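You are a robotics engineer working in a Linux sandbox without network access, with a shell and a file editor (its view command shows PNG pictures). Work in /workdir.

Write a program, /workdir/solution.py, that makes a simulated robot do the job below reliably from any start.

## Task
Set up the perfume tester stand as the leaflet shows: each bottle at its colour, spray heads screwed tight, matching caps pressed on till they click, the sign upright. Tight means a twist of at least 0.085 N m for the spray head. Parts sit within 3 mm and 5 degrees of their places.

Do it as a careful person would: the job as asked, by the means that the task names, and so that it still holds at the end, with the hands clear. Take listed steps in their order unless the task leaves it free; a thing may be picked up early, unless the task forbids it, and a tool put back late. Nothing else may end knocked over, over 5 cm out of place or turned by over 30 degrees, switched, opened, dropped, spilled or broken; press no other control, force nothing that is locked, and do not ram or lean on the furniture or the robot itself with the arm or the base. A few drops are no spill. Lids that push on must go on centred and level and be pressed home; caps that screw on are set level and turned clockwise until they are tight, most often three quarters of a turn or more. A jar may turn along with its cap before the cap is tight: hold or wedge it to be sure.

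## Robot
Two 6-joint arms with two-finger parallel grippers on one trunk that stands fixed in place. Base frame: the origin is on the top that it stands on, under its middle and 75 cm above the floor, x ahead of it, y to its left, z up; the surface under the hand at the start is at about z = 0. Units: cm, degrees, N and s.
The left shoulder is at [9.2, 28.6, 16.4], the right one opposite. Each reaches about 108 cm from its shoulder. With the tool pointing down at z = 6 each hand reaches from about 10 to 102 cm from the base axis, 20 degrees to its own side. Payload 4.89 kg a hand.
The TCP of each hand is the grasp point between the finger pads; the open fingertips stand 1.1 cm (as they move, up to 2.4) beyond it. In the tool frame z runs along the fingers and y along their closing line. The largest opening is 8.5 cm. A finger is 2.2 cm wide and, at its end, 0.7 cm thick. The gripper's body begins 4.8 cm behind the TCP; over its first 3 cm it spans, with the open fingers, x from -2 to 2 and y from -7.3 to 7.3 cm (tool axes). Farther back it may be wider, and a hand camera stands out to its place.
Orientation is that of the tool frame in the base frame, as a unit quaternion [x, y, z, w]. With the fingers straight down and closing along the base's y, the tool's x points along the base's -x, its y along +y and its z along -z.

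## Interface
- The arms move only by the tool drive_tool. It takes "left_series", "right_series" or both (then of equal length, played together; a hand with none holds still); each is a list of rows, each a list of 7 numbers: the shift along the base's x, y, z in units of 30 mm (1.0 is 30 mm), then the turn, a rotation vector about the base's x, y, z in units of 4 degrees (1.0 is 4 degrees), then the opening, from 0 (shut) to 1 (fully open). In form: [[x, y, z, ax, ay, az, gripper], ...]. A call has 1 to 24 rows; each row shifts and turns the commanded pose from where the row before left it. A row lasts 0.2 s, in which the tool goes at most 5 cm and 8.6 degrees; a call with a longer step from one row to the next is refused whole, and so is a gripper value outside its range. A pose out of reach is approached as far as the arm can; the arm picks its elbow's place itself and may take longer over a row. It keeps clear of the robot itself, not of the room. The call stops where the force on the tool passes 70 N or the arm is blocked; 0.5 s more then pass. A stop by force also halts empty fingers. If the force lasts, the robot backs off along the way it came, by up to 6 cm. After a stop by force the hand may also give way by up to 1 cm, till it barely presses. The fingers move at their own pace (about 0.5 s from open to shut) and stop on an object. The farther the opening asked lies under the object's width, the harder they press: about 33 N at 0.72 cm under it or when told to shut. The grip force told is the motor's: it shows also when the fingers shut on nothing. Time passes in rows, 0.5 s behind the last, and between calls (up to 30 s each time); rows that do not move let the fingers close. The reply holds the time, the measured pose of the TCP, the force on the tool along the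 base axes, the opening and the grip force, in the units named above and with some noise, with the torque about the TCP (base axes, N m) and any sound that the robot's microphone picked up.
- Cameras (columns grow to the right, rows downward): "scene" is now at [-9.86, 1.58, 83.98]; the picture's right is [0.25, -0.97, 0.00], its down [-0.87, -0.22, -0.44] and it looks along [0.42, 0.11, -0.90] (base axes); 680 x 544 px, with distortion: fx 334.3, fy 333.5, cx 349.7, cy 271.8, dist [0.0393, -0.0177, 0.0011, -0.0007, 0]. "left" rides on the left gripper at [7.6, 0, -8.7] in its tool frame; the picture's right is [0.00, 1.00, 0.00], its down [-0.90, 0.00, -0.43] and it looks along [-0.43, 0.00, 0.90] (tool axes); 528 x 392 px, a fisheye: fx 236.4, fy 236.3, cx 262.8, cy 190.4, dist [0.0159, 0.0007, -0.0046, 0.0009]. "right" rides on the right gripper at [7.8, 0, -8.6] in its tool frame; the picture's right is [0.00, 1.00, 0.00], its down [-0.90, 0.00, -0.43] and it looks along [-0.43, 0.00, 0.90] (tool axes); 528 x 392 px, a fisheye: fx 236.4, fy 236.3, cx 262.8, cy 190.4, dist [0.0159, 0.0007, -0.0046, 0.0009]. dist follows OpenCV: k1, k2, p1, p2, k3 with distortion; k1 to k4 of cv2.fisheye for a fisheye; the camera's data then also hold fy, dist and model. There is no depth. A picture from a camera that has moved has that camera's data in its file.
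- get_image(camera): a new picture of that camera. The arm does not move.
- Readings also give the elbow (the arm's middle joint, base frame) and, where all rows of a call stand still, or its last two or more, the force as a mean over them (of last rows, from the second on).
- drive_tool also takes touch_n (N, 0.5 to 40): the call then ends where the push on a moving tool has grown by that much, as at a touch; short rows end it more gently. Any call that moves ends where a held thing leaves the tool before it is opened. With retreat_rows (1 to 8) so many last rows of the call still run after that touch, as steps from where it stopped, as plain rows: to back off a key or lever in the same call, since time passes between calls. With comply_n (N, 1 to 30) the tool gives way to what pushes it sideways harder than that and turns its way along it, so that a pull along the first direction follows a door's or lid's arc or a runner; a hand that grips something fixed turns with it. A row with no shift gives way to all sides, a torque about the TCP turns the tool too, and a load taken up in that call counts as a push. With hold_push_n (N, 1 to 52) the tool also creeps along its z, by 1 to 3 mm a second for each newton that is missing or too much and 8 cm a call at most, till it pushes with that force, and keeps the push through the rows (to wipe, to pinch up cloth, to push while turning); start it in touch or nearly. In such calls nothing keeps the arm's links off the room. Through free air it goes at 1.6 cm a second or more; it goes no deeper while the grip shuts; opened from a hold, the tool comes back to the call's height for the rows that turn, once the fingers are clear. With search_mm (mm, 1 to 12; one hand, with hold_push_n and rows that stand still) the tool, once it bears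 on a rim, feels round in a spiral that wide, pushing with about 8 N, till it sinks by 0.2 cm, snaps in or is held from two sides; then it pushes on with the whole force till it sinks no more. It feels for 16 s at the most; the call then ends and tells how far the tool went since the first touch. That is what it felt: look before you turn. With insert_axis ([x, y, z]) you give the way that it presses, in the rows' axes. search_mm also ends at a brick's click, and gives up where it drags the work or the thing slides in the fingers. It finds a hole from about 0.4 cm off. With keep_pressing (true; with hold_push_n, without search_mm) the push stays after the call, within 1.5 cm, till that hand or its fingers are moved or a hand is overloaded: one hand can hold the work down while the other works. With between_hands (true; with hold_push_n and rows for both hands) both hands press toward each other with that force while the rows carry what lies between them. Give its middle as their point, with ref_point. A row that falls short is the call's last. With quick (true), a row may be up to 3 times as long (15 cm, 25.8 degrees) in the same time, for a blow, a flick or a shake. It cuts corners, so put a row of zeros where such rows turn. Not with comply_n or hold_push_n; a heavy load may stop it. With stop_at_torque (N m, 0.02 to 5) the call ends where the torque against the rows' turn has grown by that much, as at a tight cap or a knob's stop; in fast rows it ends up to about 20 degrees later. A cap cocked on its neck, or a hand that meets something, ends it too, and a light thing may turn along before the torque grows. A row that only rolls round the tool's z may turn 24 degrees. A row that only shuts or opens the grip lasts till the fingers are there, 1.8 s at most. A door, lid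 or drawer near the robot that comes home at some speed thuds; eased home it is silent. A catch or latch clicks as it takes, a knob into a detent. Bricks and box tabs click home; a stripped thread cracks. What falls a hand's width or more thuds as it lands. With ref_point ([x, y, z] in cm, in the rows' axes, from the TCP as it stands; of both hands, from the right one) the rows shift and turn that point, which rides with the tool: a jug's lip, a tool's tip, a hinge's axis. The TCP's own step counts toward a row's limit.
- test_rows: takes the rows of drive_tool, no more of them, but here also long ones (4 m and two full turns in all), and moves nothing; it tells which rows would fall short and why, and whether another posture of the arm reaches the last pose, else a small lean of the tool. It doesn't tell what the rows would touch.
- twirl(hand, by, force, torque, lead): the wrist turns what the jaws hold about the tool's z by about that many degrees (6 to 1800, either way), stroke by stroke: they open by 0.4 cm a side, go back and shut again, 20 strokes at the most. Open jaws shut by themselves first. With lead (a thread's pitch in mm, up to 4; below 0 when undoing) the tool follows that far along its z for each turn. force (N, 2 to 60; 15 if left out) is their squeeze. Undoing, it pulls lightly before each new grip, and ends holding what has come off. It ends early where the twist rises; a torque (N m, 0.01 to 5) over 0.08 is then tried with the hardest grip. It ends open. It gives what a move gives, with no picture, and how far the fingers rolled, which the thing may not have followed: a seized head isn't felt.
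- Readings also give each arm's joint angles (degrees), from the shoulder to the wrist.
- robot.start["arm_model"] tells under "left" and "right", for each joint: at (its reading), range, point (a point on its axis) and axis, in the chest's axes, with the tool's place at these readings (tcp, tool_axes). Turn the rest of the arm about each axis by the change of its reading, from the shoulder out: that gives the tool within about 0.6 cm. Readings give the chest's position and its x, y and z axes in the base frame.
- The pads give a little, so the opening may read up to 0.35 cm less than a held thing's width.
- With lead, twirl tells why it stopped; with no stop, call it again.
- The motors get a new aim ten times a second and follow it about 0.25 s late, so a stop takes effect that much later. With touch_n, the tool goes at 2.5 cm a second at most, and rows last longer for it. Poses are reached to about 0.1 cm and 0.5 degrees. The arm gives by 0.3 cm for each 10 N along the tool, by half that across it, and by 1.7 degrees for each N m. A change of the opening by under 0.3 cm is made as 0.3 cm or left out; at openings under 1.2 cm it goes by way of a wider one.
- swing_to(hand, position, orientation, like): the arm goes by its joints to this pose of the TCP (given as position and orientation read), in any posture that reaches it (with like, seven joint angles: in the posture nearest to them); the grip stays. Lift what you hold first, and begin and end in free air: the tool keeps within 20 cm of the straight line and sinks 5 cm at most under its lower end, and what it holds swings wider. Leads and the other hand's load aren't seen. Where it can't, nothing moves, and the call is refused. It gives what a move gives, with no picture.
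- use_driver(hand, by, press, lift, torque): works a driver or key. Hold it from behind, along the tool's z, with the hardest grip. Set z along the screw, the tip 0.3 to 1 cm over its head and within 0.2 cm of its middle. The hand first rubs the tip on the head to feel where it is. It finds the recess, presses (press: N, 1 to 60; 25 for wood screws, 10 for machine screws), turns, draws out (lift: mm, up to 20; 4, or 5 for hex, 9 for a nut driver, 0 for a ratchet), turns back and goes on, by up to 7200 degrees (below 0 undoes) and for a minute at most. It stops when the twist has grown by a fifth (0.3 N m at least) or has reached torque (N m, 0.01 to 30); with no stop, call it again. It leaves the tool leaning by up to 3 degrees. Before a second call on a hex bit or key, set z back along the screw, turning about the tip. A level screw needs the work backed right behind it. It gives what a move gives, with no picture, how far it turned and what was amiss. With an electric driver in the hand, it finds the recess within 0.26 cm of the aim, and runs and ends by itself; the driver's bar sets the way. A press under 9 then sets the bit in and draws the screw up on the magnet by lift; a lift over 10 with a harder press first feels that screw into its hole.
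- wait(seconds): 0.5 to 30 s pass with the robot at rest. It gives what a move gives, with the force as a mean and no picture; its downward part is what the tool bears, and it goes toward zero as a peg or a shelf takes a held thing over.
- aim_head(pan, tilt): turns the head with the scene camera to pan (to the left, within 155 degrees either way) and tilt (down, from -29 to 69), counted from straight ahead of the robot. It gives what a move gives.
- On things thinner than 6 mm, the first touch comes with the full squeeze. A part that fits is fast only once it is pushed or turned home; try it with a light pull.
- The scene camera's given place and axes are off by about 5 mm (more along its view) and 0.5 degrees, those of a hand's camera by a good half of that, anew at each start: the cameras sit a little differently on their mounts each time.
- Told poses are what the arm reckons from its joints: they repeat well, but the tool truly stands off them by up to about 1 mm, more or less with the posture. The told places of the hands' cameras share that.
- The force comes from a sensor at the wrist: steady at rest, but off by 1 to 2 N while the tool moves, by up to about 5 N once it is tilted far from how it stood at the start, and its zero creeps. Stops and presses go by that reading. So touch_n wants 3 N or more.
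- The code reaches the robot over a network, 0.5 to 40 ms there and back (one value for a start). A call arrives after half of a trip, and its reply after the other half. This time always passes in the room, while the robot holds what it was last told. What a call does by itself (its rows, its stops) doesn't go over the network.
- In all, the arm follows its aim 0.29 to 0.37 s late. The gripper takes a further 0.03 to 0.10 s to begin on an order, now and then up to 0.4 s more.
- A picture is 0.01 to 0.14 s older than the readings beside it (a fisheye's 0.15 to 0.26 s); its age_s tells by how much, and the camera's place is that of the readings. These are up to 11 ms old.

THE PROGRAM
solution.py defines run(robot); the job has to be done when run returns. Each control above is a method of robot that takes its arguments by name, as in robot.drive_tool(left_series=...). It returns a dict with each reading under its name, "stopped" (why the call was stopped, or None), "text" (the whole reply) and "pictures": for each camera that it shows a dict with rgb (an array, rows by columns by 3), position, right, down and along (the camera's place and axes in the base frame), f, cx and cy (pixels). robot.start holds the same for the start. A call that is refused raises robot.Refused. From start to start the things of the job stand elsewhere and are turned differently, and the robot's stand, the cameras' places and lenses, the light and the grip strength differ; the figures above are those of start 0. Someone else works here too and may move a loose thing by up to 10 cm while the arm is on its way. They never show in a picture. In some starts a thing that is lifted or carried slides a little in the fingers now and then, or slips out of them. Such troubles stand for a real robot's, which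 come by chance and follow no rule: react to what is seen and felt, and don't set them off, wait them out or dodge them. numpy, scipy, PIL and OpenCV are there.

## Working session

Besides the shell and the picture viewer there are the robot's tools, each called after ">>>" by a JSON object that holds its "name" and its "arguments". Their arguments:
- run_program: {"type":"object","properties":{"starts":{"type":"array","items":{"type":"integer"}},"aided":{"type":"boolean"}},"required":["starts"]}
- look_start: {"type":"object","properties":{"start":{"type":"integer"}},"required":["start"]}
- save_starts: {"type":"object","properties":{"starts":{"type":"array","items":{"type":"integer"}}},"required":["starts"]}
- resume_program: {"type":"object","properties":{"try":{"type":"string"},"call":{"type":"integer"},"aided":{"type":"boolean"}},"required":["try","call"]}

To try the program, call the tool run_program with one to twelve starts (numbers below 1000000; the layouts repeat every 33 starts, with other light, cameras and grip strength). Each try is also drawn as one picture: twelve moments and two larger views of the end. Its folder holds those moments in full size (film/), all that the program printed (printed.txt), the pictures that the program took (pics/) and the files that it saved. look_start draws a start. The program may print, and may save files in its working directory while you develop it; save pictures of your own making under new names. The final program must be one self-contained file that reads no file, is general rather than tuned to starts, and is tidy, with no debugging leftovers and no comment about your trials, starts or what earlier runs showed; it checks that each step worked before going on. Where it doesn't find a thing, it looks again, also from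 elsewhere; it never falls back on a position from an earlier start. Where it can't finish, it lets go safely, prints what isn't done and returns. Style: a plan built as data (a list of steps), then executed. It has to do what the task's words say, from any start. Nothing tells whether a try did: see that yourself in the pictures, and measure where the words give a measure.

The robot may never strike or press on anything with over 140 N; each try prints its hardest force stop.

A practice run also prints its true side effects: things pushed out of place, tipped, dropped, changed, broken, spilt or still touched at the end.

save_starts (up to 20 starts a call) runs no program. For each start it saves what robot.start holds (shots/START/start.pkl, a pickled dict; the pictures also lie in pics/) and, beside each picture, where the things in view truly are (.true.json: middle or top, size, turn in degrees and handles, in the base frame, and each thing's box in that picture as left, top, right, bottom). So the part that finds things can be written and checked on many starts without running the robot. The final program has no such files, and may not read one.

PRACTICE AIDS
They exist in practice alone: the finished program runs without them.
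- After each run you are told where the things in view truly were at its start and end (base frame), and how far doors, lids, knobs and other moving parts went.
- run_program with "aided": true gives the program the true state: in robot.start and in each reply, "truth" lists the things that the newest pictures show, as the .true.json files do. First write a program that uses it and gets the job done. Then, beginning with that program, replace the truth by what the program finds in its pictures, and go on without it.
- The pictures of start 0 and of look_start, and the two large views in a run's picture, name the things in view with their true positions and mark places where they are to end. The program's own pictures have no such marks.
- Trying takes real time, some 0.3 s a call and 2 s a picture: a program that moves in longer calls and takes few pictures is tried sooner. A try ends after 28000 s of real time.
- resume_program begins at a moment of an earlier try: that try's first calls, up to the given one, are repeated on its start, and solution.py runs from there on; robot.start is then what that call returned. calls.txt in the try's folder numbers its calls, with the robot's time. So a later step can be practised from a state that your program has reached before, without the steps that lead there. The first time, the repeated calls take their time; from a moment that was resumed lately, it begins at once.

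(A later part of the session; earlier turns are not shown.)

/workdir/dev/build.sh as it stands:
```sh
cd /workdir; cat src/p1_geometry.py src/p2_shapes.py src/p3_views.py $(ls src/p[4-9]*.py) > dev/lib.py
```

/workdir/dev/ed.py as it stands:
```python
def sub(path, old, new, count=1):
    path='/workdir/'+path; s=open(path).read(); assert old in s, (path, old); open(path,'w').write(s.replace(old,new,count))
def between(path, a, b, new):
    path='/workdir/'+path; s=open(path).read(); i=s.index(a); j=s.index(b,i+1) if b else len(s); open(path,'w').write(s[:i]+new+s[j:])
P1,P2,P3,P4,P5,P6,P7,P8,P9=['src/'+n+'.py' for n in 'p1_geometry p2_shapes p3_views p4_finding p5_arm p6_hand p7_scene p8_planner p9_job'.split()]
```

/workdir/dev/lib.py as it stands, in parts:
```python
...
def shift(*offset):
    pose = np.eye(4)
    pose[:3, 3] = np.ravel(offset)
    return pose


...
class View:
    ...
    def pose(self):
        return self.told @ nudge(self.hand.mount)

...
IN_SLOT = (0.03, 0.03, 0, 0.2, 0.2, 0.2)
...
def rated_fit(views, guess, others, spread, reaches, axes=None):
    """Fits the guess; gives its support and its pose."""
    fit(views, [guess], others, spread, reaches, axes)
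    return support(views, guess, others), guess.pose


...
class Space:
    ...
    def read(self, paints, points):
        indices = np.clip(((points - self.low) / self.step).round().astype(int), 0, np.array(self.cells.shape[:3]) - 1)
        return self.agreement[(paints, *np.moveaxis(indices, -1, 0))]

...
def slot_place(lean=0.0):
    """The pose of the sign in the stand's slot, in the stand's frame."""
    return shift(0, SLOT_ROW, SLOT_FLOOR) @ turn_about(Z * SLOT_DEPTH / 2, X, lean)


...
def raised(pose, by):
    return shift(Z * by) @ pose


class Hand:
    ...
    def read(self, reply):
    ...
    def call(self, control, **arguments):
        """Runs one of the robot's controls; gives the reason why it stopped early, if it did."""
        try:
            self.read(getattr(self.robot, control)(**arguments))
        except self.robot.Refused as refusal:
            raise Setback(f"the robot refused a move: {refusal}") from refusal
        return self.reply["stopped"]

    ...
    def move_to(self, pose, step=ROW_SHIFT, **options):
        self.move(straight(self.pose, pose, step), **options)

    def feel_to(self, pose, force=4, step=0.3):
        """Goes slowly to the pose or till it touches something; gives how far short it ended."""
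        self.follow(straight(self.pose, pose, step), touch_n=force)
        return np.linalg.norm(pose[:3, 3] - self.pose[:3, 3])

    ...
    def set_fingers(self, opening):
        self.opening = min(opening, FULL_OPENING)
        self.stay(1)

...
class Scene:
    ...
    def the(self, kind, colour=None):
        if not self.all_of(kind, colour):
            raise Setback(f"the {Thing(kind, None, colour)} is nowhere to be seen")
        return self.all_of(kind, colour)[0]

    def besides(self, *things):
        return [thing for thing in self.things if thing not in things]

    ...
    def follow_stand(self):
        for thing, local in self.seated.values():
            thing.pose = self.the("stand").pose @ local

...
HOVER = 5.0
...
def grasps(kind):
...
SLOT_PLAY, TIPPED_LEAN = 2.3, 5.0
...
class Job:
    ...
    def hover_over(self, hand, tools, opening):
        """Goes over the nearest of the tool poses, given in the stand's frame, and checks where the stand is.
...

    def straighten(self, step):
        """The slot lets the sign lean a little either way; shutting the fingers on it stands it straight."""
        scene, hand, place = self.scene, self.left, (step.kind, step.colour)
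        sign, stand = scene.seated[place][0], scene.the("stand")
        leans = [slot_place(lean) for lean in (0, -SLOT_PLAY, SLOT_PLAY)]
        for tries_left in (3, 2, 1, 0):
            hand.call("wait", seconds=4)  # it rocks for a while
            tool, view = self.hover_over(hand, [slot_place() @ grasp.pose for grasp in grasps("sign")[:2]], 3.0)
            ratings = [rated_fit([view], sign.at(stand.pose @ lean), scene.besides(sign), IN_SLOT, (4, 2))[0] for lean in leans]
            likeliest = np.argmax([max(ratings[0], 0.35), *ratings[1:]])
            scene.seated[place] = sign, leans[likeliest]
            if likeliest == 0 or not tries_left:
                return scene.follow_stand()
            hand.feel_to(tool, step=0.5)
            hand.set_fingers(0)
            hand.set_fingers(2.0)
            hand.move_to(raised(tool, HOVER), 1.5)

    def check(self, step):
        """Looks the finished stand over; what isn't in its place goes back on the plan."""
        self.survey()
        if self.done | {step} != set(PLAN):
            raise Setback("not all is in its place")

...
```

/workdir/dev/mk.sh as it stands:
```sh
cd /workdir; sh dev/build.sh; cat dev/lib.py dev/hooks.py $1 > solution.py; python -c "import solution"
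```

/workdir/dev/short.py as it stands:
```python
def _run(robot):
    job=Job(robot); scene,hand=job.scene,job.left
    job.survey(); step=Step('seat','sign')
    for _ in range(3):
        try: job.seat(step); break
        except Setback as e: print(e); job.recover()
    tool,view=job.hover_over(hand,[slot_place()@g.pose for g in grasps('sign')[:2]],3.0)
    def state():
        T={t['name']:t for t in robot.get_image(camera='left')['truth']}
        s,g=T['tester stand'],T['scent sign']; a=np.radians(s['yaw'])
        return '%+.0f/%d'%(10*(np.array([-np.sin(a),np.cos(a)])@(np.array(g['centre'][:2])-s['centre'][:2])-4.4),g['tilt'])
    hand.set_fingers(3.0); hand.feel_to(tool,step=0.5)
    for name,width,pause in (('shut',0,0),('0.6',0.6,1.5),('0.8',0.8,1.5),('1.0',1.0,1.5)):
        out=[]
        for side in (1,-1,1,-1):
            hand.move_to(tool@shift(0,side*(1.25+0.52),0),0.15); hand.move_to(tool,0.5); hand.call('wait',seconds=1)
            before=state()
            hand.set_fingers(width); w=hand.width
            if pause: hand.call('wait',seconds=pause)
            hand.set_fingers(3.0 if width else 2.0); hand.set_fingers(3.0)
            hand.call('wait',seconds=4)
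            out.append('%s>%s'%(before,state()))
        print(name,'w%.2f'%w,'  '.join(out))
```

>>> {"name": "run_program", "arguments": {"starts": [249,194,201,208], "aided": true}}

```text
start 249: the program ran to its end; ended at 387 s after 215 calls; force stops 0; side effects: none; picture: runs/033_start249/film.png
truly, at the start (base frame, cm): tester stand middle [30.0, -14.1, 1.8], turned 19.0 degrees; pink rose tester middle [27.7, 19.1, 4.6], turned -9.0 degrees; yellow lemon tester middle [27.3, 38.2, 4.6], turned 100.0 degrees; blue ocean tester middle [27.8, 4.3, 1.8], turned -118.0 degrees; green mint tester middle [28.0, 27.6, 4.6], turned -90.0 degrees; scent sign middle [40.5, 31.0, 8.3], turned -90.0 degrees; spray head middle [37.7, 32.6, 2.0], turned 0.0 degrees; pink tester cap middle [21.3, 27.6, 2.7], turned -90.0 degrees; spray head middle [34.8, 27.6, 5.0], turned -90.0 degrees; yellow tester cap middle [20.9, 10.9, 2.7], turned -39.0 degrees; spray head middle [37.4, 20.4, 2.0], turned -1.0 degrees; blue tester cap middle [21.3, 34.8, 2.7], turned -90.0 degrees; spray head middle [38.3, 7.3, 1.1], turned -121.0 degrees; green tester cap middle [21.3, 20.4, 2.7], turned -90.0 degrees; perfume bottle trigger middle [66.2, -13.8, 2.9], turned to -0.0 degrees (shut 0.0, open 16.0); perfume spray bottle middle [62.9, -20.7, 2.9], turned 173.0 degrees
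truly, at the end (base frame, cm): tester stand middle [30.0, -14.1, 1.8], turned 19.0 degrees; pink rose tester middle [27.7, 19.1, 4.6], turned -9.0 degrees; yellow lemon tester middle [27.3, 38.2, 4.6], turned 100.0 degrees; blue ocean tester middle [27.8, 4.3, 1.8], turned -118.0 degrees; green mint tester middle [28.0, 27.6, 4.6], turned -90.0 degrees; scent sign middle [28.6, -10.1, 9.1], turned 19.0 degrees; pink tester cap middle [21.3, 27.6, 2.7], turned -90.0 degrees; spray head middle [34.8, 27.6, 5.0], turned -90.0 degrees; yellow tester cap middle [20.9, 10.9, 2.7], turned -39.0 degrees; spray head middle [37.4, 20.4, 2.0], turned -1.0 degrees; blue tester cap middle [21.3, 34.8, 2.7], turned -90.0 degrees; spray head middle [38.3, 7.3, 1.1], turned -121.0 degrees; green tester cap middle [21.3, 20.4, 2.7], turned -90.0 degrees; tester stand leaflet middle [56.0, 15.0, 13.3], turned -90.0 degrees; tester parts board middle [30.5, 24.0, 2.9], turned -90.0 degrees; perfume spray bottle middle [62.9, -20.7, 2.9], turned 173.0 degrees
truly, parts that move: perfume bottle trigger turns from 0 (shut) to 16 (open) degrees: -0 at the start, -0 to -0 on the way, -0 at the end
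shut w0.49 -3/2>+2/2  +2/2>-3/2  -3/2>+2/2  +2/2>+0/0
0.6 w0.65 -3/2>+0/0  +2/2>-3/2  -3/2>-3/2  +2/2>+2/2
0.8 w0.85 -3/2>-3/2  +2/2>+0/0  -3/2>+2/2  +2/2>+0/0
1.0 w1.01 -3/2>+2/1  +2/2>-2/1  -3/2>+2/1  +2/2>-2/1
END t387/w408

start 194: the program ran to its end; ended at 384 s after 215 calls; force stops 0; side effects: none; picture: runs/033_start194/film.png
truly, at the start (base frame, cm): tester stand middle [26.4, -10.9, 1.8], turned -159.0 degrees; pink rose tester middle [28.0, 20.4, 4.6], turned -90.0 degrees; yellow lemon tester middle [25.9, 41.2, 4.1], turned -54.0 degrees; blue ocean tester middle [28.0, 13.2, 4.6], turned -90.0 degrees; green mint tester middle [28.0, 27.6, 4.6], turned -90.0 degrees; scent sign middle [40.5, 31.0, 8.3], turned -90.0 degrees; spray head middle [34.8, 34.8, 5.0], turned -90.0 degrees; pink tester cap middle [22.8, 28.4, 2.7], turned 89.0 degrees; spray head middle [34.8, 27.6, 5.0], turned -90.0 degrees; yellow tester cap middle [21.5, 10.2, 2.7], turned -71.0 degrees; spray head middle [34.8, 20.4, 5.0], turned -90.0 degrees; blue tester cap middle [21.3, 34.8, 2.7], turned -90.0 degrees; spray head middle [31.2, 5.5, 1.2], turned 45.0 degrees; green tester cap middle [21.3, 20.4, 2.7], turned -90.0 degrees; tester stand leaflet middle [54.7, 16.0, 13.3], turned -91.0 degrees; tester parts board middle [30.5, 24.0, 2.9], turned -90.0 degrees
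truly, at the end (base frame, cm): tester stand middle [26.4, -10.9, 1.8], turned -159.0 degrees; pink rose tester middle [28.0, 20.4, 4.6], turned -90.0 degrees; yellow lemon tester middle [25.9, 41.2, 4.1], turned -54.0 degrees; blue ocean tester middle [28.0, 13.2, 4.6], turned -90.0 degrees; green mint tester middle [28.0, 27.6, 4.6], turned -90.0 degrees; scent sign middle [27.9, -14.7, 9.1], turned -159.0 degrees; spray head middle [34.8, 34.8, 5.0], turned -90.0 degrees; pink tester cap middle [22.8, 28.4, 2.7], turned 89.0 degrees; spray head middle [34.8, 27.6, 5.0], turned -90.0 degrees; yellow tester cap middle [21.5, 10.2, 2.7], turned -71.0 degrees; spray head middle [34.8, 20.4, 5.0], turned -90.0 degrees; blue tester cap middle [21.3, 34.8, 2.7], turned -90.0 degrees; spray head middle [31.2, 5.5, 1.2], turned 45.0 degrees; green tester cap middle [21.3, 20.4, 2.7], turned -90.0 degrees; bagged beige trousers middle [35.2, -47.3, 2.9], turned -103.0 degrees; folded sarong middle [35.3, -47.4, 0.9], turned -103.0 degrees
truly, parts that move: perfume bottle trigger turns from 0 (shut) to 16 (open) degrees: -0 at the start, -0 to -0 on the way, -0 at the end
shut w0.49 -3/2>-1/1  +2/2>-1/1  -3/2>-1/1  +2/2>-3/2
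0.6 w0.61 -3/2>-2/1  +2/2>-3/2  -3/2>-3/2  +2/2>-3/2
0.8 w0.72 -3/2>-3/2  +2/2>-2/1  -3/2>-3/2  +2/2>-3/2
1.0 w0.99 -3/2>-3/2  +2/2>-3/2  -3/2>-3/2  +2/2>-3/2
END t384/w407

start 201: the program ran to its end; ended at 376 s after 216 calls; force stops 0; side effects: none; picture: runs/033_start201/film.png
truly, at the start (base frame, cm): tester stand middle [29.3, -9.6, 1.8], turned -55.0 degrees; pink rose tester middle [28.0, 20.4, 4.6], turned -90.0 degrees; yellow lemon tester middle [28.0, 34.8, 4.6], turned -90.0 degrees; blue ocean tester middle [28.0, 13.2, 4.6], turned -90.0 degrees; green mint tester middle [30.0, 28.8, 4.6], turned 28.0 degrees; scent sign middle [40.5, 31.0, 8.3], turned -90.0 degrees; spray head middle [34.5, 41.2, 1.1], turned -37.0 degrees; pink tester cap middle [21.3, 27.6, 2.7], turned -90.0 degrees; spray head middle [34.8, 27.6, 5.0], turned -90.0 degrees; yellow tester cap middle [21.3, 13.2, 2.7], turned -90.0 degrees; spray head middle [37.7, 18.3, 2.0], turned 169.0 degrees; blue tester cap middle [25.3, 40.1, 1.9], turned -107.0 degrees; spray head middle [38.2, 13.5, 2.0], turned 169.0 degrees; green tester cap middle [20.2, 21.8, 2.7], turned 162.0 degrees; perfume bottle trigger middle [66.2, -13.8, 2.9], turned to -0.0 degrees (shut 0.0, open 16.0); tester stand leaflet middle [56.0, 15.0, 13.3], turned -90.0 degrees
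truly, at the end (base frame, cm): tester stand middle [29.3, -9.6, 1.8], turned -55.0 degrees; pink rose tester middle [28.0, 20.4, 4.6], turned -90.0 degrees; yellow lemon tester middle [28.0, 34.8, 4.6], turned -90.0 degrees; blue ocean tester middle [28.0, 13.2, 4.6], turned -90.0 degrees; green mint tester middle [30.0, 28.8, 4.6], turned 28.0 degrees; scent sign middle [33.2, -6.9, 9.1], turned -55.0 degrees; spray head middle [34.5, 41.2, 1.1], turned -37.0 degrees; pink tester cap middle [21.3, 27.6, 2.7], turned -90.0 degrees; spray head middle [34.8, 27.6, 5.0], turned -90.0 degrees; yellow tester cap middle [21.3, 13.2, 2.7], turned -90.0 degrees; spray head middle [37.7, 18.3, 2.0], turned 169.0 degrees; blue tester cap middle [25.3, 40.1, 1.9], turned -107.0 degrees; spray head middle [38.2, 13.5, 2.0], turned 169.0 degrees; green tester cap middle [20.2, 21.8, 2.7], turned 162.0 degrees; tester stand leaflet middle [56.0, 15.0, 13.3], turned -90.0 degrees; tester parts board middle [30.5, 24.0, 2.9], turned -90.0 degrees
truly, parts that move: perfume bottle trigger turns from 0 (shut) to 16 (open) degrees: -0 at the start, -0 to -0 on the way, -0 at the end
shut w0.52 +3/2>+3/2  -2/2>-2/2  +3/2>+3/2  -2/2>+1/0
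0.6 w0.60 +3/2>+1/0  -2/2>-2/2  +3/2>+3/2  -2/2>+3/2
0.8 w0.71 +3/2>-2/2  -2/2>+1/0  +3/2>-2/2  -2/2>+2/1
1.0 w1.04 +3/2>-1/1  -2/2>+3/2  +3/2>-0/1  -2/2>+3/2
END t376/w405

start 208: the program ran to its end; ended at 369 s after 215 calls; force stops 0; side effects: none; picture: runs/033_start208/film.png
truly, at the start (base frame, cm): tester stand middle [28.9, -6.9, 1.8], turned -82.0 degrees; pink rose tester middle [29.8, 22.0, 4.6], turned 5.0 degrees; yellow lemon tester middle [29.6, 45.0, 1.8], turned 16.0 degrees; blue ocean tester middle [28.0, 13.2, 4.6], turned -90.0 degrees; green mint tester middle [28.0, 27.6, 4.6], turned -90.0 degrees; scent sign middle [40.5, 31.0, 8.3], turned -90.0 degrees; spray head middle [38.1, 44.0, 1.2], turned 10.0 degrees; pink tester cap middle [21.3, 27.6, 2.7], turned -90.0 degrees; spray head middle [34.8, 27.6, 5.0], turned -90.0 degrees; yellow tester cap middle [21.3, 13.2, 2.7], turned -90.0 degrees; spray head middle [37.2, 19.3, 2.0], turned 171.0 degrees; blue tester cap middle [24.7, 42.1, 1.6], turned -173.0 degrees; spray head middle [32.4, 14.2, 2.0], turned -9.0 degrees; green tester cap middle [24.6, 21.3, 2.7], turned 167.0 degrees; tester stand leaflet middle [55.1, 16.6, 13.3], turned -92.0 degrees; tester parts board middle [30.5, 24.0, 2.9], turned -90.0 degrees
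truly, at the end (base frame, cm): tester stand middle [28.9, -6.9, 1.8], turned -82.0 degrees; pink rose tester middle [29.8, 22.0, 4.6], turned 5.0 degrees; yellow lemon tester middle [29.6, 45.0, 1.8], turned 16.0 degrees; blue ocean tester middle [28.0, 13.2, 4.6], turned -90.0 degrees; green mint tester middle [28.0, 27.6, 4.6], turned -90.0 degrees; scent sign middle [33.1, -6.4, 9.1], turned -82.0 degrees; spray head middle [38.1, 44.0, 1.2], turned 10.0 degrees; pink tester cap middle [21.3, 27.6, 2.7], turned -90.0 degrees; spray head middle [34.8, 27.6, 5.0], turned -90.0 degrees; yellow tester cap middle [21.3, 13.2, 2.7], turned -90.0 degrees; blue tester cap middle [24.7, 42.1, 1.6], turned -173.0 degrees; spray head middle [32.4, 14.2, 2.0], turned -9.0 degrees; green tester cap middle [24.6, 21.3, 2.7], turned 167.0 degrees; tester stand leaflet middle [55.1, 16.6, 13.3], turned -92.0 degrees; tester parts board middle [30.5, 24.0, 2.9], turned -90.0 degrees; perfume spray bottle middle [62.9, -20.7, 2.9], turned 173.0 degrees
truly, parts that move: perfume bottle trigger turns from 0 (shut) to 16 (open) degrees: -0 at the start, -0 to -0 on the way, -0 at the end
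shut w0.49 -3/2>-2/1  +2/2>-3/2  -3/2>+2/2  +2/2>-3/2
0.6 w0.64 -3/2>-3/2  +2/2>+2/2  -3/2>-3/2  +2/2>+2/2
0.8 w0.87 -3/2>-3/2  +2/2>+2/2  -3/2>-3/2  +2/2>-1/0
1.0 w1.04 -3/2>+2/2  +2/2>-3/2  -3/2>+1/1  +2/2>-2/1
END t369/w398
```

```bash
cd /workdir; python - <<'EOF'
s=open('dev/short.py').read()
s=s[:s.index("    for name,width,pause")]+'''    across=scene.the('stand').pose[:3,1]
    for name,width,pause in (('shut',0,0.5),('0.8',0.8,1.5)):
      for side in (1,-1):
        out=[]
        for off in (-0.24,-0.16,-0.08,0,0.08,0.16,0.24):
            at=shift(across*off)@tool
            hand.move_to(shift(across*side*1.77)@tool,0.3); hand.move_to(at,0.5); hand.call('wait',seconds=0.5)
            f0=np.array(hand.reply['left_force'])
            hand.set_fingers(width)
            hand.call('wait',seconds=pause); f=np.array(hand.reply['left_force'])-f0
            hand.set_fingers(3.0)
            hand.call('wait',seconds=4)
            out.append(state()+('(%+.1f,%.0f)'%(f@across,f[2]) if not width else ''))
        print(name,side,' '.join(out))
'''
open('dev/short.py','w').write(s)
EOF
sh dev/mk.sh dev/short.py
```

```text
(no output)
```

>>> {"name": "run_program", "arguments": {"starts": [194,201,208], "aided": true}}

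```text
start 194: the program ran to its end; ended at 496 s after 283 calls; force stops 0; side effects: none; picture: runs/034_start194/film.png
truly, at the start (base frame, cm): tester stand middle [26.4, -10.9, 1.8], turned -159.0 degrees; pink rose tester middle [28.0, 20.4, 4.6], turned -90.0 degrees; yellow lemon tester middle [25.9, 41.2, 4.1], turned -54.0 degrees; blue ocean tester middle [28.0, 13.2, 4.6], turned -90.0 degrees; green mint tester middle [28.0, 27.6, 4.6], turned -90.0 degrees; scent sign middle [40.5, 31.0, 8.3], turned -90.0 degrees; spray head middle [34.8, 34.8, 5.0], turned -90.0 degrees; pink tester cap middle [22.8, 28.4, 2.7], turned 89.0 degrees; spray head middle [34.8, 27.6, 5.0], turned -90.0 degrees; yellow tester cap middle [21.5, 10.2, 2.7], turned -71.0 degrees; spray head middle [34.8, 20.4, 5.0], turned -90.0 degrees; blue tester cap middle [21.3, 34.8, 2.7], turned -90.0 degrees; spray head middle [31.2, 5.5, 1.2], turned 45.0 degrees; green tester cap middle [21.3, 20.4, 2.7], turned -90.0 degrees; tester stand leaflet middle [54.7, 16.0, 13.3], turned -91.0 degrees; tester parts board middle [30.5, 24.0, 2.9], turned -90.0 degrees
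truly, at the end (base frame, cm): tester stand middle [26.4, -10.9, 1.8], turned -159.0 degrees; pink rose tester middle [28.0, 20.4, 4.6], turned -90.0 degrees; yellow lemon tester middle [25.9, 41.2, 4.1], turned -54.0 degrees; blue ocean tester middle [28.0, 13.2, 4.6], turned -90.0 degrees; green mint tester middle [28.0, 27.6, 4.6], turned -90.0 degrees; scent sign middle [28.1, -15.1, 9.1], turned -159.0 degrees; spray head middle [34.8, 34.8, 5.0], turned -90.0 degrees; pink tester cap middle [22.8, 28.4, 2.7], turned 89.0 degrees; spray head middle [34.8, 27.6, 5.0], turned -90.0 degrees; yellow tester cap middle [21.5, 10.2, 2.7], turned -71.0 degrees; spray head middle [34.8, 20.4, 5.0], turned -90.0 degrees; blue tester cap middle [21.3, 34.8, 2.7], turned -90.0 degrees; spray head middle [31.2, 5.5, 1.2], turned 45.0 degrees; green tester cap middle [21.3, 20.4, 2.7], turned -90.0 degrees; bagged beige trousers middle [35.2, -47.3, 2.9], turned -103.0 degrees; folded sarong middle [35.3, -47.4, 0.9], turned -103.0 degrees
truly, parts that move: perfume bottle trigger turns from 0 (shut) to 16 (open) degrees: -0 at the start, -0 to -0 on the way, -0 at the end
shut 1 -2/1(+2.7,0) -2/1(+2.2,0) +2/2(+1.7,1) -1/1(+1.6,0) +0/0(+1.2,0) +1/1(-0.5,1) -3/2(+0.2,0)
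shut -1 -3/2(+3.6,0) -2/2(+2.6,0) -3/2(+2.5,0) -2/1(+2.4,0) -2/1(+3.0,0) -3/2(+1.0,0) -3/2(+1.1,-0)
0.8 1 -3/2 -2/2 -2/2 -2/1 +2/2 -1/1 +2/2
0.8 -1 -3/2 -3/2 -3/2 -3/2 -3/2 -3/2 +1/1
END t496/w468

start 201: the program ran to its end; ended at 481 s after 283 calls; force stops 0; side effects: none; picture: runs/034_start201/film.png
truly, at the start (base frame, cm): tester stand middle [29.3, -9.6, 1.8], turned -55.0 degrees; pink rose tester middle [28.0, 20.4, 4.6], turned -90.0 degrees; yellow lemon tester middle [28.0, 34.8, 4.6], turned -90.0 degrees; blue ocean tester middle [28.0, 13.2, 4.6], turned -90.0 degrees; green mint tester middle [30.0, 28.8, 4.6], turned 28.0 degrees; scent sign middle [40.5, 31.0, 8.3], turned -90.0 degrees; spray head middle [34.5, 41.2, 1.1], turned -37.0 degrees; pink tester cap middle [21.3, 27.6, 2.7], turned -90.0 degrees; spray head middle [34.8, 27.6, 5.0], turned -90.0 degrees; yellow tester cap middle [21.3, 13.2, 2.7], turned -90.0 degrees; spray head middle [37.7, 18.3, 2.0], turned 169.0 degrees; blue tester cap middle [25.3, 40.1, 1.9], turned -107.0 degrees; spray head middle [38.2, 13.5, 2.0], turned 169.0 degrees; green tester cap middle [20.2, 21.8, 2.7], turned 162.0 degrees; perfume bottle trigger middle [66.2, -13.8, 2.9], turned to -0.0 degrees (shut 0.0, open 16.0); tester stand leaflet middle [56.0, 15.0, 13.3], turned -90.0 degrees
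truly, at the end (base frame, cm): tester stand middle [29.4, -9.5, 1.8], turned -55.0 degrees; pink rose tester middle [28.0, 20.4, 4.6], turned -90.0 degrees; yellow lemon tester middle [28.0, 34.8, 4.6], turned -90.0 degrees; blue ocean tester middle [28.0, 13.2, 4.6], turned -90.0 degrees; green mint tester middle [30.0, 28.8, 4.6], turned 28.0 degrees; scent sign middle [33.2, -6.9, 9.1], turned -55.0 degrees; spray head middle [34.5, 41.2, 1.1], turned -37.0 degrees; pink tester cap middle [21.3, 27.6, 2.7], turned -90.0 degrees; spray head middle [34.8, 27.6, 5.0], turned -90.0 degrees; yellow tester cap middle [21.3, 13.2, 2.7], turned -90.0 degrees; spray head middle [37.7, 18.3, 2.0], turned 169.0 degrees; blue tester cap middle [25.3, 40.1, 1.9], turned -107.0 degrees; spray head middle [38.2, 13.5, 2.0], turned 169.0 degrees; green tester cap middle [20.2, 21.8, 2.7], turned 162.0 degrees; tester stand leaflet middle [56.0, 15.0, 13.3], turned -90.0 degrees; tester parts board middle [30.5, 24.0, 2.9], turned -90.0 degrees
truly, parts that move: perfume bottle trigger turns from 0 (shut) to 16 (open) degrees: -0 at the start, -0 to -0 on the way, -0 at the end
shut 1 -2/2(+1.7,-0) -0/1(+0.3,0) +3/2(-0.3,0) +1/1(-0.8,0) +2/1(-1.3,0) +1/1(-1.9,1) +1/1(-2.8,0)
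shut -1 -1/1(+2.8,-0) -2/2(+0.1,-0) -1/1(+0.5,0) -3/2(+0.3,0) +2/1(+0.1,1) +1/1(-2.0,0) +1/1(-1.4,-0)
0.8 1 -2/1 -2/1 +2/2 -4/2 +2/2 +2/2 +2/2
0.8 -1 -4/2 -4/2 +1/1 -0/0 +1/1 +1/1 +2/2
END t481/w447

start 208: the program ran to its end; ended at 481 s after 284 calls; force stops 0; side effects: none; picture: runs/034_start208/film.png
truly, at the start (base frame, cm): tester stand middle [28.9, -6.9, 1.8], turned -82.0 degrees; pink rose tester middle [29.8, 22.0, 4.6], turned 5.0 degrees; yellow lemon tester middle [29.6, 45.0, 1.8], turned 16.0 degrees; blue ocean tester middle [28.0, 13.2, 4.6], turned -90.0 degrees; green mint tester middle [28.0, 27.6, 4.6], turned -90.0 degrees; scent sign middle [40.5, 31.0, 8.3], turned -90.0 degrees; spray head middle [38.1, 44.0, 1.2], turned 10.0 degrees; pink tester cap middle [21.3, 27.6, 2.7], turned -90.0 degrees; spray head middle [34.8, 27.6, 5.0], turned -90.0 degrees; yellow tester cap middle [21.3, 13.2, 2.7], turned -90.0 degrees; spray head middle [37.2, 19.3, 2.0], turned 171.0 degrees; blue tester cap middle [24.7, 42.1, 1.6], turned -173.0 degrees; spray head middle [32.4, 14.2, 2.0], turned -9.0 degrees; green tester cap middle [24.6, 21.3, 2.7], turned 167.0 degrees; tester stand leaflet middle [55.1, 16.6, 13.3], turned -92.0 degrees; tester parts board middle [30.5, 24.0, 2.9], turned -90.0 degrees
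truly, at the end (base frame, cm): tester stand middle [28.9, -6.9, 1.8], turned -82.0 degrees; pink rose tester middle [29.8, 22.0, 4.6], turned 5.0 degrees; yellow lemon tester middle [29.6, 45.0, 1.8], turned 16.0 degrees; blue ocean tester middle [28.0, 13.2, 4.6], turned -90.0 degrees; green mint tester middle [28.0, 27.6, 4.6], turned -90.0 degrees; scent sign middle [33.4, -6.2, 9.1], turned -82.0 degrees; spray head middle [38.1, 44.0, 1.2], turned 10.0 degrees; pink tester cap middle [21.3, 27.6, 2.7], turned -90.0 degrees; spray head middle [34.8, 27.6, 5.0], turned -90.0 degrees; yellow tester cap middle [21.3, 13.2, 2.7], turned -90.0 degrees; blue tester cap middle [24.7, 42.1, 1.6], turned -173.0 degrees; spray head middle [32.4, 14.2, 2.0], turned -9.0 degrees; green tester cap middle [24.6, 21.3, 2.7], turned 167.0 degrees; tester stand leaflet middle [55.1, 16.6, 13.3], turned -92.0 degrees; tester parts board middle [30.5, 24.0, 2.9], turned -90.0 degrees; perfume spray bottle middle [62.9, -20.7, 2.9], turned 173.0 degrees
truly, parts that move: perfume bottle trigger turns from 0 (shut) to 16 (open) degrees: -0 at the start, -0 to -0 on the way, -0 at the end
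shut 1 -2/1(+2.8,-0) +2/2(+0.7,-0) -2/1(-0.1,1) -2/1(-0.4,-0) +2/2(-0.2,1) +1/1(-0.7,-0) +1/1(-2.3,0)
shut -1 -3/2(+2.4,0) -2/1(+2.1,-0) -1/0(+0.5,1) -3/2(+0.9,1) -2/1(-0.1,-0) +3/2(-0.2,1) +0/0(-1.0,0)
0.8 1 -3/2 -2/1 -2/1 -3/2 -2/1 +3/2 -2/1
0.8 -1 -3/2 -3/2 +0/0 +3/2 +3/2 +2/1 +2/2
END t481/w454
```

```bash
cd /workdir; python - <<'EOF'
s=open('dev/short.py').read()
s=s[:s.index("    for name,width,pause")]+'''    for target in (0.8,1.4,2.0,2.8):
        out=[]
        for side,way in ((1,1),(-1,1),(1,-1),(-1,-1)):
            hand.move_to(shift(across*side*1.77)@tool,0.3); hand.move_to(tool,0.5); hand.call('wait',seconds=0.5)
            f0=np.array(hand.reply['left_force'])
            hand.set_fingers(0)
            at=raised(tool,0.1)
            for k in range(6):
                hand.move_to(at); hand.call('wait',seconds=0.5)
                f=-way*(np.array(hand.reply['left_force'])-f0)@across
                if abs(f-target)<0.3: break
                at=shift(across*way*(target-f)/10)@at
            hand.move_to(raised(at,-0.12))
            hand.set_fingers(3.0)
            hand.call('wait',seconds=3); a=state(); hand.call('wait',seconds=4.3)
            out.append('%s,%s(%d:%+.2f)'%(a,state(),k,(at-tool)[:3,3]@across))
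        print(target,' '.join(out))
'''
open('dev/short.py','w').write(s)
EOF
sh dev/mk.sh dev/short.py
```

```text
(no output)
```

>>> {"name": "run_program", "arguments": {"starts": [194,201,208], "aided": true}}

```text
start 194: the program ran to its end; ended at 527 s after 343 calls; force stops 0; side effects: none; picture: runs/035_start194/film.png
truly, at the start (base frame, cm): tester stand middle [26.4, -10.9, 1.8], turned -159.0 degrees; pink rose tester middle [28.0, 20.4, 4.6], turned -90.0 degrees; yellow lemon tester middle [25.9, 41.2, 4.1], turned -54.0 degrees; blue ocean tester middle [28.0, 13.2, 4.6], turned -90.0 degrees; green mint tester middle [28.0, 27.6, 4.6], turned -90.0 degrees; scent sign middle [40.5, 31.0, 8.3], turned -90.0 degrees; spray head middle [34.8, 34.8, 5.0], turned -90.0 degrees; pink tester cap middle [22.8, 28.4, 2.7], turned 89.0 degrees; spray head middle [34.8, 27.6, 5.0], turned -90.0 degrees; yellow tester cap middle [21.5, 10.2, 2.7], turned -71.0 degrees; spray head middle [34.8, 20.4, 5.0], turned -90.0 degrees; blue tester cap middle [21.3, 34.8, 2.7], turned -90.0 degrees; spray head middle [31.2, 5.5, 1.2], turned 45.0 degrees; green tester cap middle [21.3, 20.4, 2.7], turned -90.0 degrees; tester stand leaflet middle [54.7, 16.0, 13.3], turned -91.0 degrees; tester parts board middle [30.5, 24.0, 2.9], turned -90.0 degrees
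truly, at the end (base frame, cm): tester stand middle [26.4, -10.9, 1.8], turned -159.0 degrees; pink rose tester middle [28.0, 20.4, 4.6], turned -90.0 degrees; yellow lemon tester middle [25.9, 41.2, 4.1], turned -54.0 degrees; blue ocean tester middle [28.0, 13.2, 4.6], turned -90.0 degrees; green mint tester middle [28.0, 27.6, 4.6], turned -90.0 degrees; scent sign middle [28.1, -15.2, 9.1], turned -159.0 degrees; spray head middle [34.8, 34.8, 5.0], turned -90.0 degrees; pink tester cap middle [22.8, 28.4, 2.7], turned 89.0 degrees; spray head middle [34.8, 27.6, 5.0], turned -90.0 degrees; yellow tester cap middle [21.5, 10.2, 2.7], turned -71.0 degrees; spray head middle [34.8, 20.4, 5.0], turned -90.0 degrees; blue tester cap middle [21.3, 34.8, 2.7], turned -90.0 degrees; spray head middle [31.2, 5.5, 1.2], turned 45.0 degrees; green tester cap middle [21.3, 20.4, 2.7], turned -90.0 degrees; bagged beige trousers middle [35.2, -47.3, 2.9], turned -103.0 degrees; folded sarong middle [35.3, -47.4, 0.9], turned -103.0 degrees
truly, parts that move: perfume bottle trigger turns from 0 (shut) to 16 (open) degrees: -0 at the start, -0 to -0 on the way, -0 at the end
0.8 +3/2,+3/2(3:+0.17) +3/2,+3/2(5:+0.19) +0/0,+0/0(2:+0.15) +2/2,+2/2(1:+0.21)
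1.4 +1/1,+1/1(3:+0.24) -3/2,-3/2(5:+0.11) +3/2,+3/2(1:+0.13) +0/0,+0/0(4:+0.06)
2.0 -3/2,-3/2(5:+0.10) +0/0,+0/0(5:+0.21) -1/1,-1/1(1:-0.04) +0/0,+0/0(0:+0.00)
2.8 +0/0,+0/0(5:+0.07) +2/2,+2/2(1:+0.60) -3/2,-3/2(5:-0.03) +2/2,+2/2(0:+0.00)
END t527/w585

start 201: the program ran to its end; ended at 522 s after 355 calls; force stops 0; side effects: none; picture: runs/035_start201/film.png
truly, at the start (base frame, cm): tester stand middle [29.3, -9.6, 1.8], turned -55.0 degrees; pink rose tester middle [28.0, 20.4, 4.6], turned -90.0 degrees; yellow lemon tester middle [28.0, 34.8, 4.6], turned -90.0 degrees; blue ocean tester middle [28.0, 13.2, 4.6], turned -90.0 degrees; green mint tester middle [30.0, 28.8, 4.6], turned 28.0 degrees; scent sign middle [40.5, 31.0, 8.3], turned -90.0 degrees; spray head middle [34.5, 41.2, 1.1], turned -37.0 degrees; pink tester cap middle [21.3, 27.6, 2.7], turned -90.0 degrees; spray head middle [34.8, 27.6, 5.0], turned -90.0 degrees; yellow tester cap middle [21.3, 13.2, 2.7], turned -90.0 degrees; spray head middle [37.7, 18.3, 2.0], turned 169.0 degrees; blue tester cap middle [25.3, 40.1, 1.9], turned -107.0 degrees; spray head middle [38.2, 13.5, 2.0], turned 169.0 degrees; green tester cap middle [20.2, 21.8, 2.7], turned 162.0 degrees; perfume bottle trigger middle [66.2, -13.8, 2.9], turned to -0.0 degrees (shut 0.0, open 16.0); tester stand leaflet middle [56.0, 15.0, 13.3], turned -90.0 degrees
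truly, at the end (base frame, cm): tester stand middle [29.3, -9.6, 1.8], turned -55.0 degrees; pink rose tester middle [28.0, 20.4, 4.6], turned -90.0 degrees; yellow lemon tester middle [28.0, 34.8, 4.6], turned -90.0 degrees; blue ocean tester middle [28.0, 13.2, 4.6], turned -90.0 degrees; green mint tester middle [30.0, 28.8, 4.6], turned 28.0 degrees; scent sign middle [32.7, -7.2, 9.1], turned -55.0 degrees; spray head middle [34.5, 41.2, 1.1], turned -37.0 degrees; pink tester cap middle [21.3, 27.6, 2.7], turned -90.0 degrees; spray head middle [34.8, 27.6, 5.0], turned -90.0 degrees; yellow tester cap middle [21.3, 13.2, 2.7], turned -90.0 degrees; spray head middle [37.7, 18.3, 2.0], turned 169.0 degrees; blue tester cap middle [25.3, 40.1, 1.9], turned -107.0 degrees; spray head middle [38.2, 13.5, 2.0], turned 169.0 degrees; green tester cap middle [20.2, 21.8, 2.7], turned 162.0 degrees; tester stand leaflet middle [56.0, 15.0, 13.3], turned -90.0 degrees; tester parts board middle [30.5, 24.0, 2.9], turned -90.0 degrees
truly, parts that move: perfume bottle trigger turns from 0 (shut) to 16 (open) degrees: -0 at the start, -0 to -0 on the way, -0 at the end
0.8 -2/2,-2/2(0:+0.00) +2/1,+2/1(5:+0.05) -2/2,-2/2(5:-0.13) +4/2,+4/2(5:-0.13)
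1.4 -2/2,-2/2(5:+0.01) +3/2,+3/2(1:+0.14) -0/0,-0/0(3:-0.16) +3/2,+3/2(1:-0.12)
2.0 +2/1,+2/1(2:+0.17) +3/2,+3/2(5:+0.03) -2/1,-2/1(5:-0.14) -2/2,-2/2(4:-0.06)
2.8 +3/2,+3/2(1:+0.25) +3/2,+3/2(5:+0.14) -1/1,-1/1(4:-0.29) -2/2,-2/2(1:-0.25)
END t522/w573

start 208: the program ran to its end; ended at 520 s after 358 calls; force stops 0; side effects: none; picture: runs/035_start208/film.png
truly, at the start (base frame, cm): tester stand middle [28.9, -6.9, 1.8], turned -82.0 degrees; pink rose tester middle [29.8, 22.0, 4.6], turned 5.0 degrees; yellow lemon tester middle [29.6, 45.0, 1.8], turned 16.0 degrees; blue ocean tester middle [28.0, 13.2, 4.6], turned -90.0 degrees; green mint tester middle [28.0, 27.6, 4.6], turned -90.0 degrees; scent sign middle [40.5, 31.0, 8.3], turned -90.0 degrees; spray head middle [38.1, 44.0, 1.2], turned 10.0 degrees; pink tester cap middle [21.3, 27.6, 2.7], turned -90.0 degrees; spray head middle [34.8, 27.6, 5.0], turned -90.0 degrees; yellow tester cap middle [21.3, 13.2, 2.7], turned -90.0 degrees; spray head middle [37.2, 19.3, 2.0], turned 171.0 degrees; blue tester cap middle [24.7, 42.1, 1.6], turned -173.0 degrees; spray head middle [32.4, 14.2, 2.0], turned -9.0 degrees; green tester cap middle [24.6, 21.3, 2.7], turned 167.0 degrees; tester stand leaflet middle [55.1, 16.6, 13.3], turned -92.0 degrees; tester parts board middle [30.5, 24.0, 2.9], turned -90.0 degrees
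truly, at the end (base frame, cm): tester stand middle [28.9, -6.9, 1.8], turned -82.0 degrees; pink rose tester middle [29.8, 22.0, 4.6], turned 5.0 degrees; yellow lemon tester middle [29.6, 45.0, 1.8], turned 16.0 degrees; blue ocean tester middle [28.0, 13.2, 4.6], turned -90.0 degrees; green mint tester middle [28.0, 27.6, 4.6], turned -90.0 degrees; scent sign middle [33.1, -6.4, 9.1], turned -82.0 degrees; spray head middle [38.1, 44.0, 1.2], turned 10.0 degrees; pink tester cap middle [21.3, 27.6, 2.7], turned -90.0 degrees; spray head middle [34.8, 27.6, 5.0], turned -90.0 degrees; yellow tester cap middle [21.3, 13.2, 2.7], turned -90.0 degrees; blue tester cap middle [24.7, 42.1, 1.6], turned -173.0 degrees; spray head middle [32.4, 14.2, 2.0], turned -9.0 degrees; green tester cap middle [24.6, 21.3, 2.7], turned 167.0 degrees; tester stand leaflet middle [55.1, 16.6, 13.3], turned -92.0 degrees; tester parts board middle [30.5, 24.0, 2.9], turned -90.0 degrees; perfume spray bottle middle [62.9, -20.7, 2.9], turned 173.0 degrees
truly, parts that move: perfume bottle trigger turns from 0 (shut) to 16 (open) degrees: -0 at the start, -0 to -0 on the way, -0 at the end
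0.8 +2/1,+2/1(3:+0.15) -3/2,-3/2(3:+0.06) +3/2,+3/2(4:-0.02) -3/2,-3/2(1:-0.09)
1.4 -3/2,-3/2(2:+0.12) +3/2,+3/2(5:+0.14) -3/2,-3/2(3:-0.23) +3/2,+3/2(4:+0.04)
2.0 +1/1,+1/1(5:+0.07) +2/1,+2/1(5:+0.08) -2/1,-2/1(2:-0.24) -3/2,-3/2(0:+0.00)
2.8 +2/2,+2/2(5:+0.13) +1/1,+1/1(5:+0.15) -2/1,-2/1(4:-0.19) -2/1,-2/1(2:-0.34)
END t520/w577
```

```bash
cd /workdir/dev; python - <<'EOF'
from ed import *
between(P9,'    def straighten(self, step):','    def check(self, step):','''    def straighten(self, step):
        """The slot lets the sign lean a little either way; a short grip against the lean stands it straighter."""
        scene, hand, place = self.scene, self.left, (step.kind, step.colour)
        sign, stand, leans = scene.seated[place][0], scene.the("stand"), (0, -SLOT_PLAY, SLOT_PLAY)
        for tries_left in reversed(range(10)):
            hand.call("wait", seconds=3)  # it rocks for a while
            tool, view = self.hover_over(hand, [slot_place() @ grasp.pose for grasp in grasps("sign")[:2]], 3.0)
            ratings = [rated_fit([view], sign.at(stand.pose @ slot_place(lean)), scene.besides(sign), IN_SLOT, (4, 2))[0]
                       for lean in leans]
            lean = leans[np.argmax([max(ratings[0], 0.35), *ratings[1:]])]
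            scene.seated[place] = sign, slot_place(lean)
            if lean == 0 or not tries_left:
                return scene.follow_stand()
            hand.feel_to(shift(0.2 * np.sign(lean) * stand.pose[:3, 1]) @ tool, step=0.5)
            hand.set_fingers(0)
            hand.call("wait", seconds=0.5)
            hand.set_fingers(3.0)
            hand.move_to(raised(tool, HOVER), 1.5)

''')
s=open('short.py').read()
s=s[:s.index("    hand.set_fingers(3.0); hand.feel_to(tool")]+'''    across=scene.the('stand').pose[:3,1]; out=[]
    for side in (1,-1,1,-1,1,-1):
        hand.feel_to(tool,step=0.5); hand.move_to(shift(across*side*1.77)@tool,0.3); hand.move_to(tool,0.5); hand.move_to(raised(tool,HOVER))
        n=len(_LOG); job.straighten(step); out.append('%s(%d)'%(state(),len(_LOG)-n-1))
    print(' '.join(out))
'''
open('short.py','w').write(s)
EOF
cd ..; sh dev/mk.sh dev/short.py
```

```text
(no output)
```

>>> {"name": "run_program", "arguments": {"starts": [194,201,249], "aided": true}}

```text
start 194: the program ran to its end; ended at 518 s after 304 calls; force stops 0; side effects: none; picture: runs/036_start194/film.png
truly, at the start (base frame, cm): tester stand middle [26.4, -10.9, 1.8], turned -159.0 degrees; pink rose tester middle [28.0, 20.4, 4.6], turned -90.0 degrees; yellow lemon tester middle [25.9, 41.2, 4.1], turned -54.0 degrees; blue ocean tester middle [28.0, 13.2, 4.6], turned -90.0 degrees; green mint tester middle [28.0, 27.6, 4.6], turned -90.0 degrees; scent sign middle [40.5, 31.0, 8.3], turned -90.0 degrees; spray head middle [34.8, 34.8, 5.0], turned -90.0 degrees; pink tester cap middle [22.8, 28.4, 2.7], turned 89.0 degrees; spray head middle [34.8, 27.6, 5.0], turned -90.0 degrees; yellow tester cap middle [21.5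, 10.2, 2.7], turned -71.0 degrees; spray head middle [34.8, 20.4, 5.0], turned -90.0 degrees; blue tester cap middle [21.3, 34.8, 2.7], turned -90.0 degrees; spray head middle [31.2, 5.5, 1.2], turned 45.0 degrees; green tester cap middle [21.3, 20.4, 2.7], turned -90.0 degrees; tester stand leaflet middle [54.7, 16.0, 13.3], turned -91.0 degrees; tester parts board middle [30.5, 24.0, 2.9], turned -90.0 degrees
truly, at the end (base frame, cm): tester stand middle [26.4, -10.9, 1.8], turned -159.0 degrees; pink rose tester middle [28.0, 20.4, 4.6], turned -90.0 degrees; yellow lemon tester middle [25.9, 41.2, 4.1], turned -54.0 degrees; blue ocean tester middle [28.0, 13.2, 4.6], turned -90.0 degrees; green mint tester middle [28.0, 27.6, 4.6], turned -90.0 degrees; scent sign middle [27.9, -14.8, 9.1], turned -159.0 degrees; spray head middle [34.8, 34.8, 5.0], turned -90.0 degrees; pink tester cap middle [22.8, 28.4, 2.7], turned 89.0 degrees; spray head middle [34.8, 27.6, 5.0], turned -90.0 degrees; yellow tester cap middle [21.5, 10.2, 2.7], turned -70.0 degrees; spray head middle [34.8, 20.4, 5.0], turned -90.0 degrees; blue tester cap middle [21.3, 34.8, 2.7], turned -90.0 degrees; spray head middle [31.2, 5.5, 1.2], turned 45.0 degrees; green tester cap middle [21.3, 20.4, 2.7], turned -90.0 degrees; bagged beige trousers middle [35.2, -47.3, 2.9], turned -103.0 degrees; open laundry bag middle [36.5, -47.7, 2.1]
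truly, parts that move: perfume bottle trigger turns from 0 (shut) to 16 (open) degrees: -0 at the start, -0 to -0 on the way, -0 at the end
the sign won't go into its place
-2/1(1) -2/1(3) -2/1(1) -2/1(3) -2/1(1) -2/1(3)
END t518/w558

start 201: the program ran to its end; ended at 439 s after 265 calls; force stops 0; side effects: none; picture: runs/036_start201/film.png
truly, at the start (base frame, cm): tester stand middle [29.3, -9.6, 1.8], turned -55.0 degrees; pink rose tester middle [28.0, 20.4, 4.6], turned -90.0 degrees; yellow lemon tester middle [28.0, 34.8, 4.6], turned -90.0 degrees; blue ocean tester middle [28.0, 13.2, 4.6], turned -90.0 degrees; green mint tester middle [30.0, 28.8, 4.6], turned 28.0 degrees; scent sign middle [40.5, 31.0, 8.3], turned -90.0 degrees; spray head middle [34.5, 41.2, 1.1], turned -37.0 degrees; pink tester cap middle [21.3, 27.6, 2.7], turned -90.0 degrees; spray head middle [34.8, 27.6, 5.0], turned -90.0 degrees; yellow tester cap middle [21.3, 13.2, 2.7], turned -90.0 degrees; spray head middle [37.7, 18.3, 2.0], turned 169.0 degrees; blue tester cap middle [25.3, 40.1, 1.9], turned -107.0 degrees; spray head middle [38.2, 13.5, 2.0], turned 169.0 degrees; green tester cap middle [20.2, 21.8, 2.7], turned 162.0 degrees; perfume bottle trigger middle [66.2, -13.8, 2.9], turned to -0.0 degrees (shut 0.0, open 16.0); tester stand leaflet middle [56.0, 15.0, 13.3], turned -90.0 degrees
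truly, at the end (base frame, cm): tester stand middle [29.3, -9.5, 1.8], turned -55.0 degrees; pink rose tester middle [28.0, 20.4, 4.6], turned -90.0 degrees; yellow lemon tester middle [28.0, 34.8, 4.6], turned -90.0 degrees; blue ocean tester middle [28.0, 13.2, 4.6], turned -90.0 degrees; green mint tester middle [30.0, 28.8, 4.6], turned 28.0 degrees; scent sign middle [32.7, -7.2, 9.1], turned -55.0 degrees; spray head middle [34.5, 41.2, 1.1], turned -37.0 degrees; pink tester cap middle [21.3, 27.6, 2.7], turned -90.0 degrees; spray head middle [34.8, 27.6, 5.0], turned -90.0 degrees; yellow tester cap middle [21.3, 13.2, 2.7], turned -90.0 degrees; spray head middle [37.7, 18.3, 2.0], turned 169.0 degrees; blue tester cap middle [25.3, 40.1, 1.9], turned -107.0 degrees; spray head middle [38.2, 13.5, 2.0], turned 169.0 degrees; green tester cap middle [20.2, 21.8, 2.7], turned 162.0 degrees; tester stand leaflet middle [56.0, 15.0, 13.3], turned -90.0 degrees; tester parts board middle [30.5, 24.0, 2.9], turned -90.0 degrees
truly, parts that move: perfume bottle trigger turns from 0 (shut) to 16 (open) degrees: -0 at the start, -0 to -0 on the way, -0 at the end
+2/1(2) +2/1(1) -1/1(1) -1/1(2) +1/1(2) -3/2(9)
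END t439/w416

start 249: the program ran to its end; ended at 330 s after 184 calls; force stops 0; side effects: none; picture: runs/036_start249/film.png
truly, at the start (base frame, cm): tester stand middle [30.0, -14.1, 1.8], turned 19.0 degrees; pink rose tester middle [27.7, 19.1, 4.6], turned -9.0 degrees; yellow lemon tester middle [27.3, 38.2, 4.6], turned 100.0 degrees; blue ocean tester middle [27.8, 4.3, 1.8], turned -118.0 degrees; green mint tester middle [28.0, 27.6, 4.6], turned -90.0 degrees; scent sign middle [40.5, 31.0, 8.3], turned -90.0 degrees; spray head middle [37.7, 32.6, 2.0], turned 0.0 degrees; pink tester cap middle [21.3, 27.6, 2.7], turned -90.0 degrees; spray head middle [34.8, 27.6, 5.0], turned -90.0 degrees; yellow tester cap middle [20.9, 10.9, 2.7], turned -39.0 degrees; spray head middle [37.4, 20.4, 2.0], turned -1.0 degrees; blue tester cap middle [21.3, 34.8, 2.7], turned -90.0 degrees; spray head middle [38.3, 7.3, 1.1], turned -121.0 degrees; green tester cap middle [21.3, 20.4, 2.7], turned -90.0 degrees; perfume bottle trigger middle [66.2, -13.8, 2.9], turned to -0.0 degrees (shut 0.0, open 16.0); perfume spray bottle middle [62.9, -20.7, 2.9], turned 173.0 degrees
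truly, at the end (base frame, cm): tester stand middle [30.0, -14.1, 1.8], turned 19.0 degrees; pink rose tester middle [27.7, 19.1, 4.6], turned -9.0 degrees; yellow lemon tester middle [27.3, 38.2, 4.6], turned 100.0 degrees; blue ocean tester middle [27.8, 4.3, 1.8], turned -118.0 degrees; green mint tester middle [28.0, 27.6, 4.6], turned -90.0 degrees; scent sign middle [28.5, -9.8, 9.1], turned 19.0 degrees; spray head middle [37.7, 32.6, 2.0], turned 0.0 degrees; pink tester cap middle [21.3, 27.6, 2.7], turned -90.0 degrees; spray head middle [34.8, 27.6, 5.0], turned -90.0 degrees; yellow tester cap middle [20.9, 10.9, 2.7], turned -39.0 degrees; spray head middle [37.4, 20.4, 2.0], turned -1.0 degrees; blue tester cap middle [21.3, 34.8, 2.7], turned -90.0 degrees; spray head middle [38.3, 7.3, 1.1], turned -121.0 degrees; green tester cap middle [21.3, 20.4, 2.7], turned -90.0 degrees; tester stand leaflet middle [56.0, 15.0, 13.3], turned -90.0 degrees; tester parts board middle [30.5, 24.0, 2.9], turned -90.0 degrees
truly, parts that move: perfume bottle trigger turns from 0 (shut) to 16 (open) degrees: -0 at the start, -0 to -0 on the way, -0 at the end
-2/1(1) +2/1(1) +2/1(2) +2/1(1) -2/1(2) +2/1(1)
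END t330/w326
```

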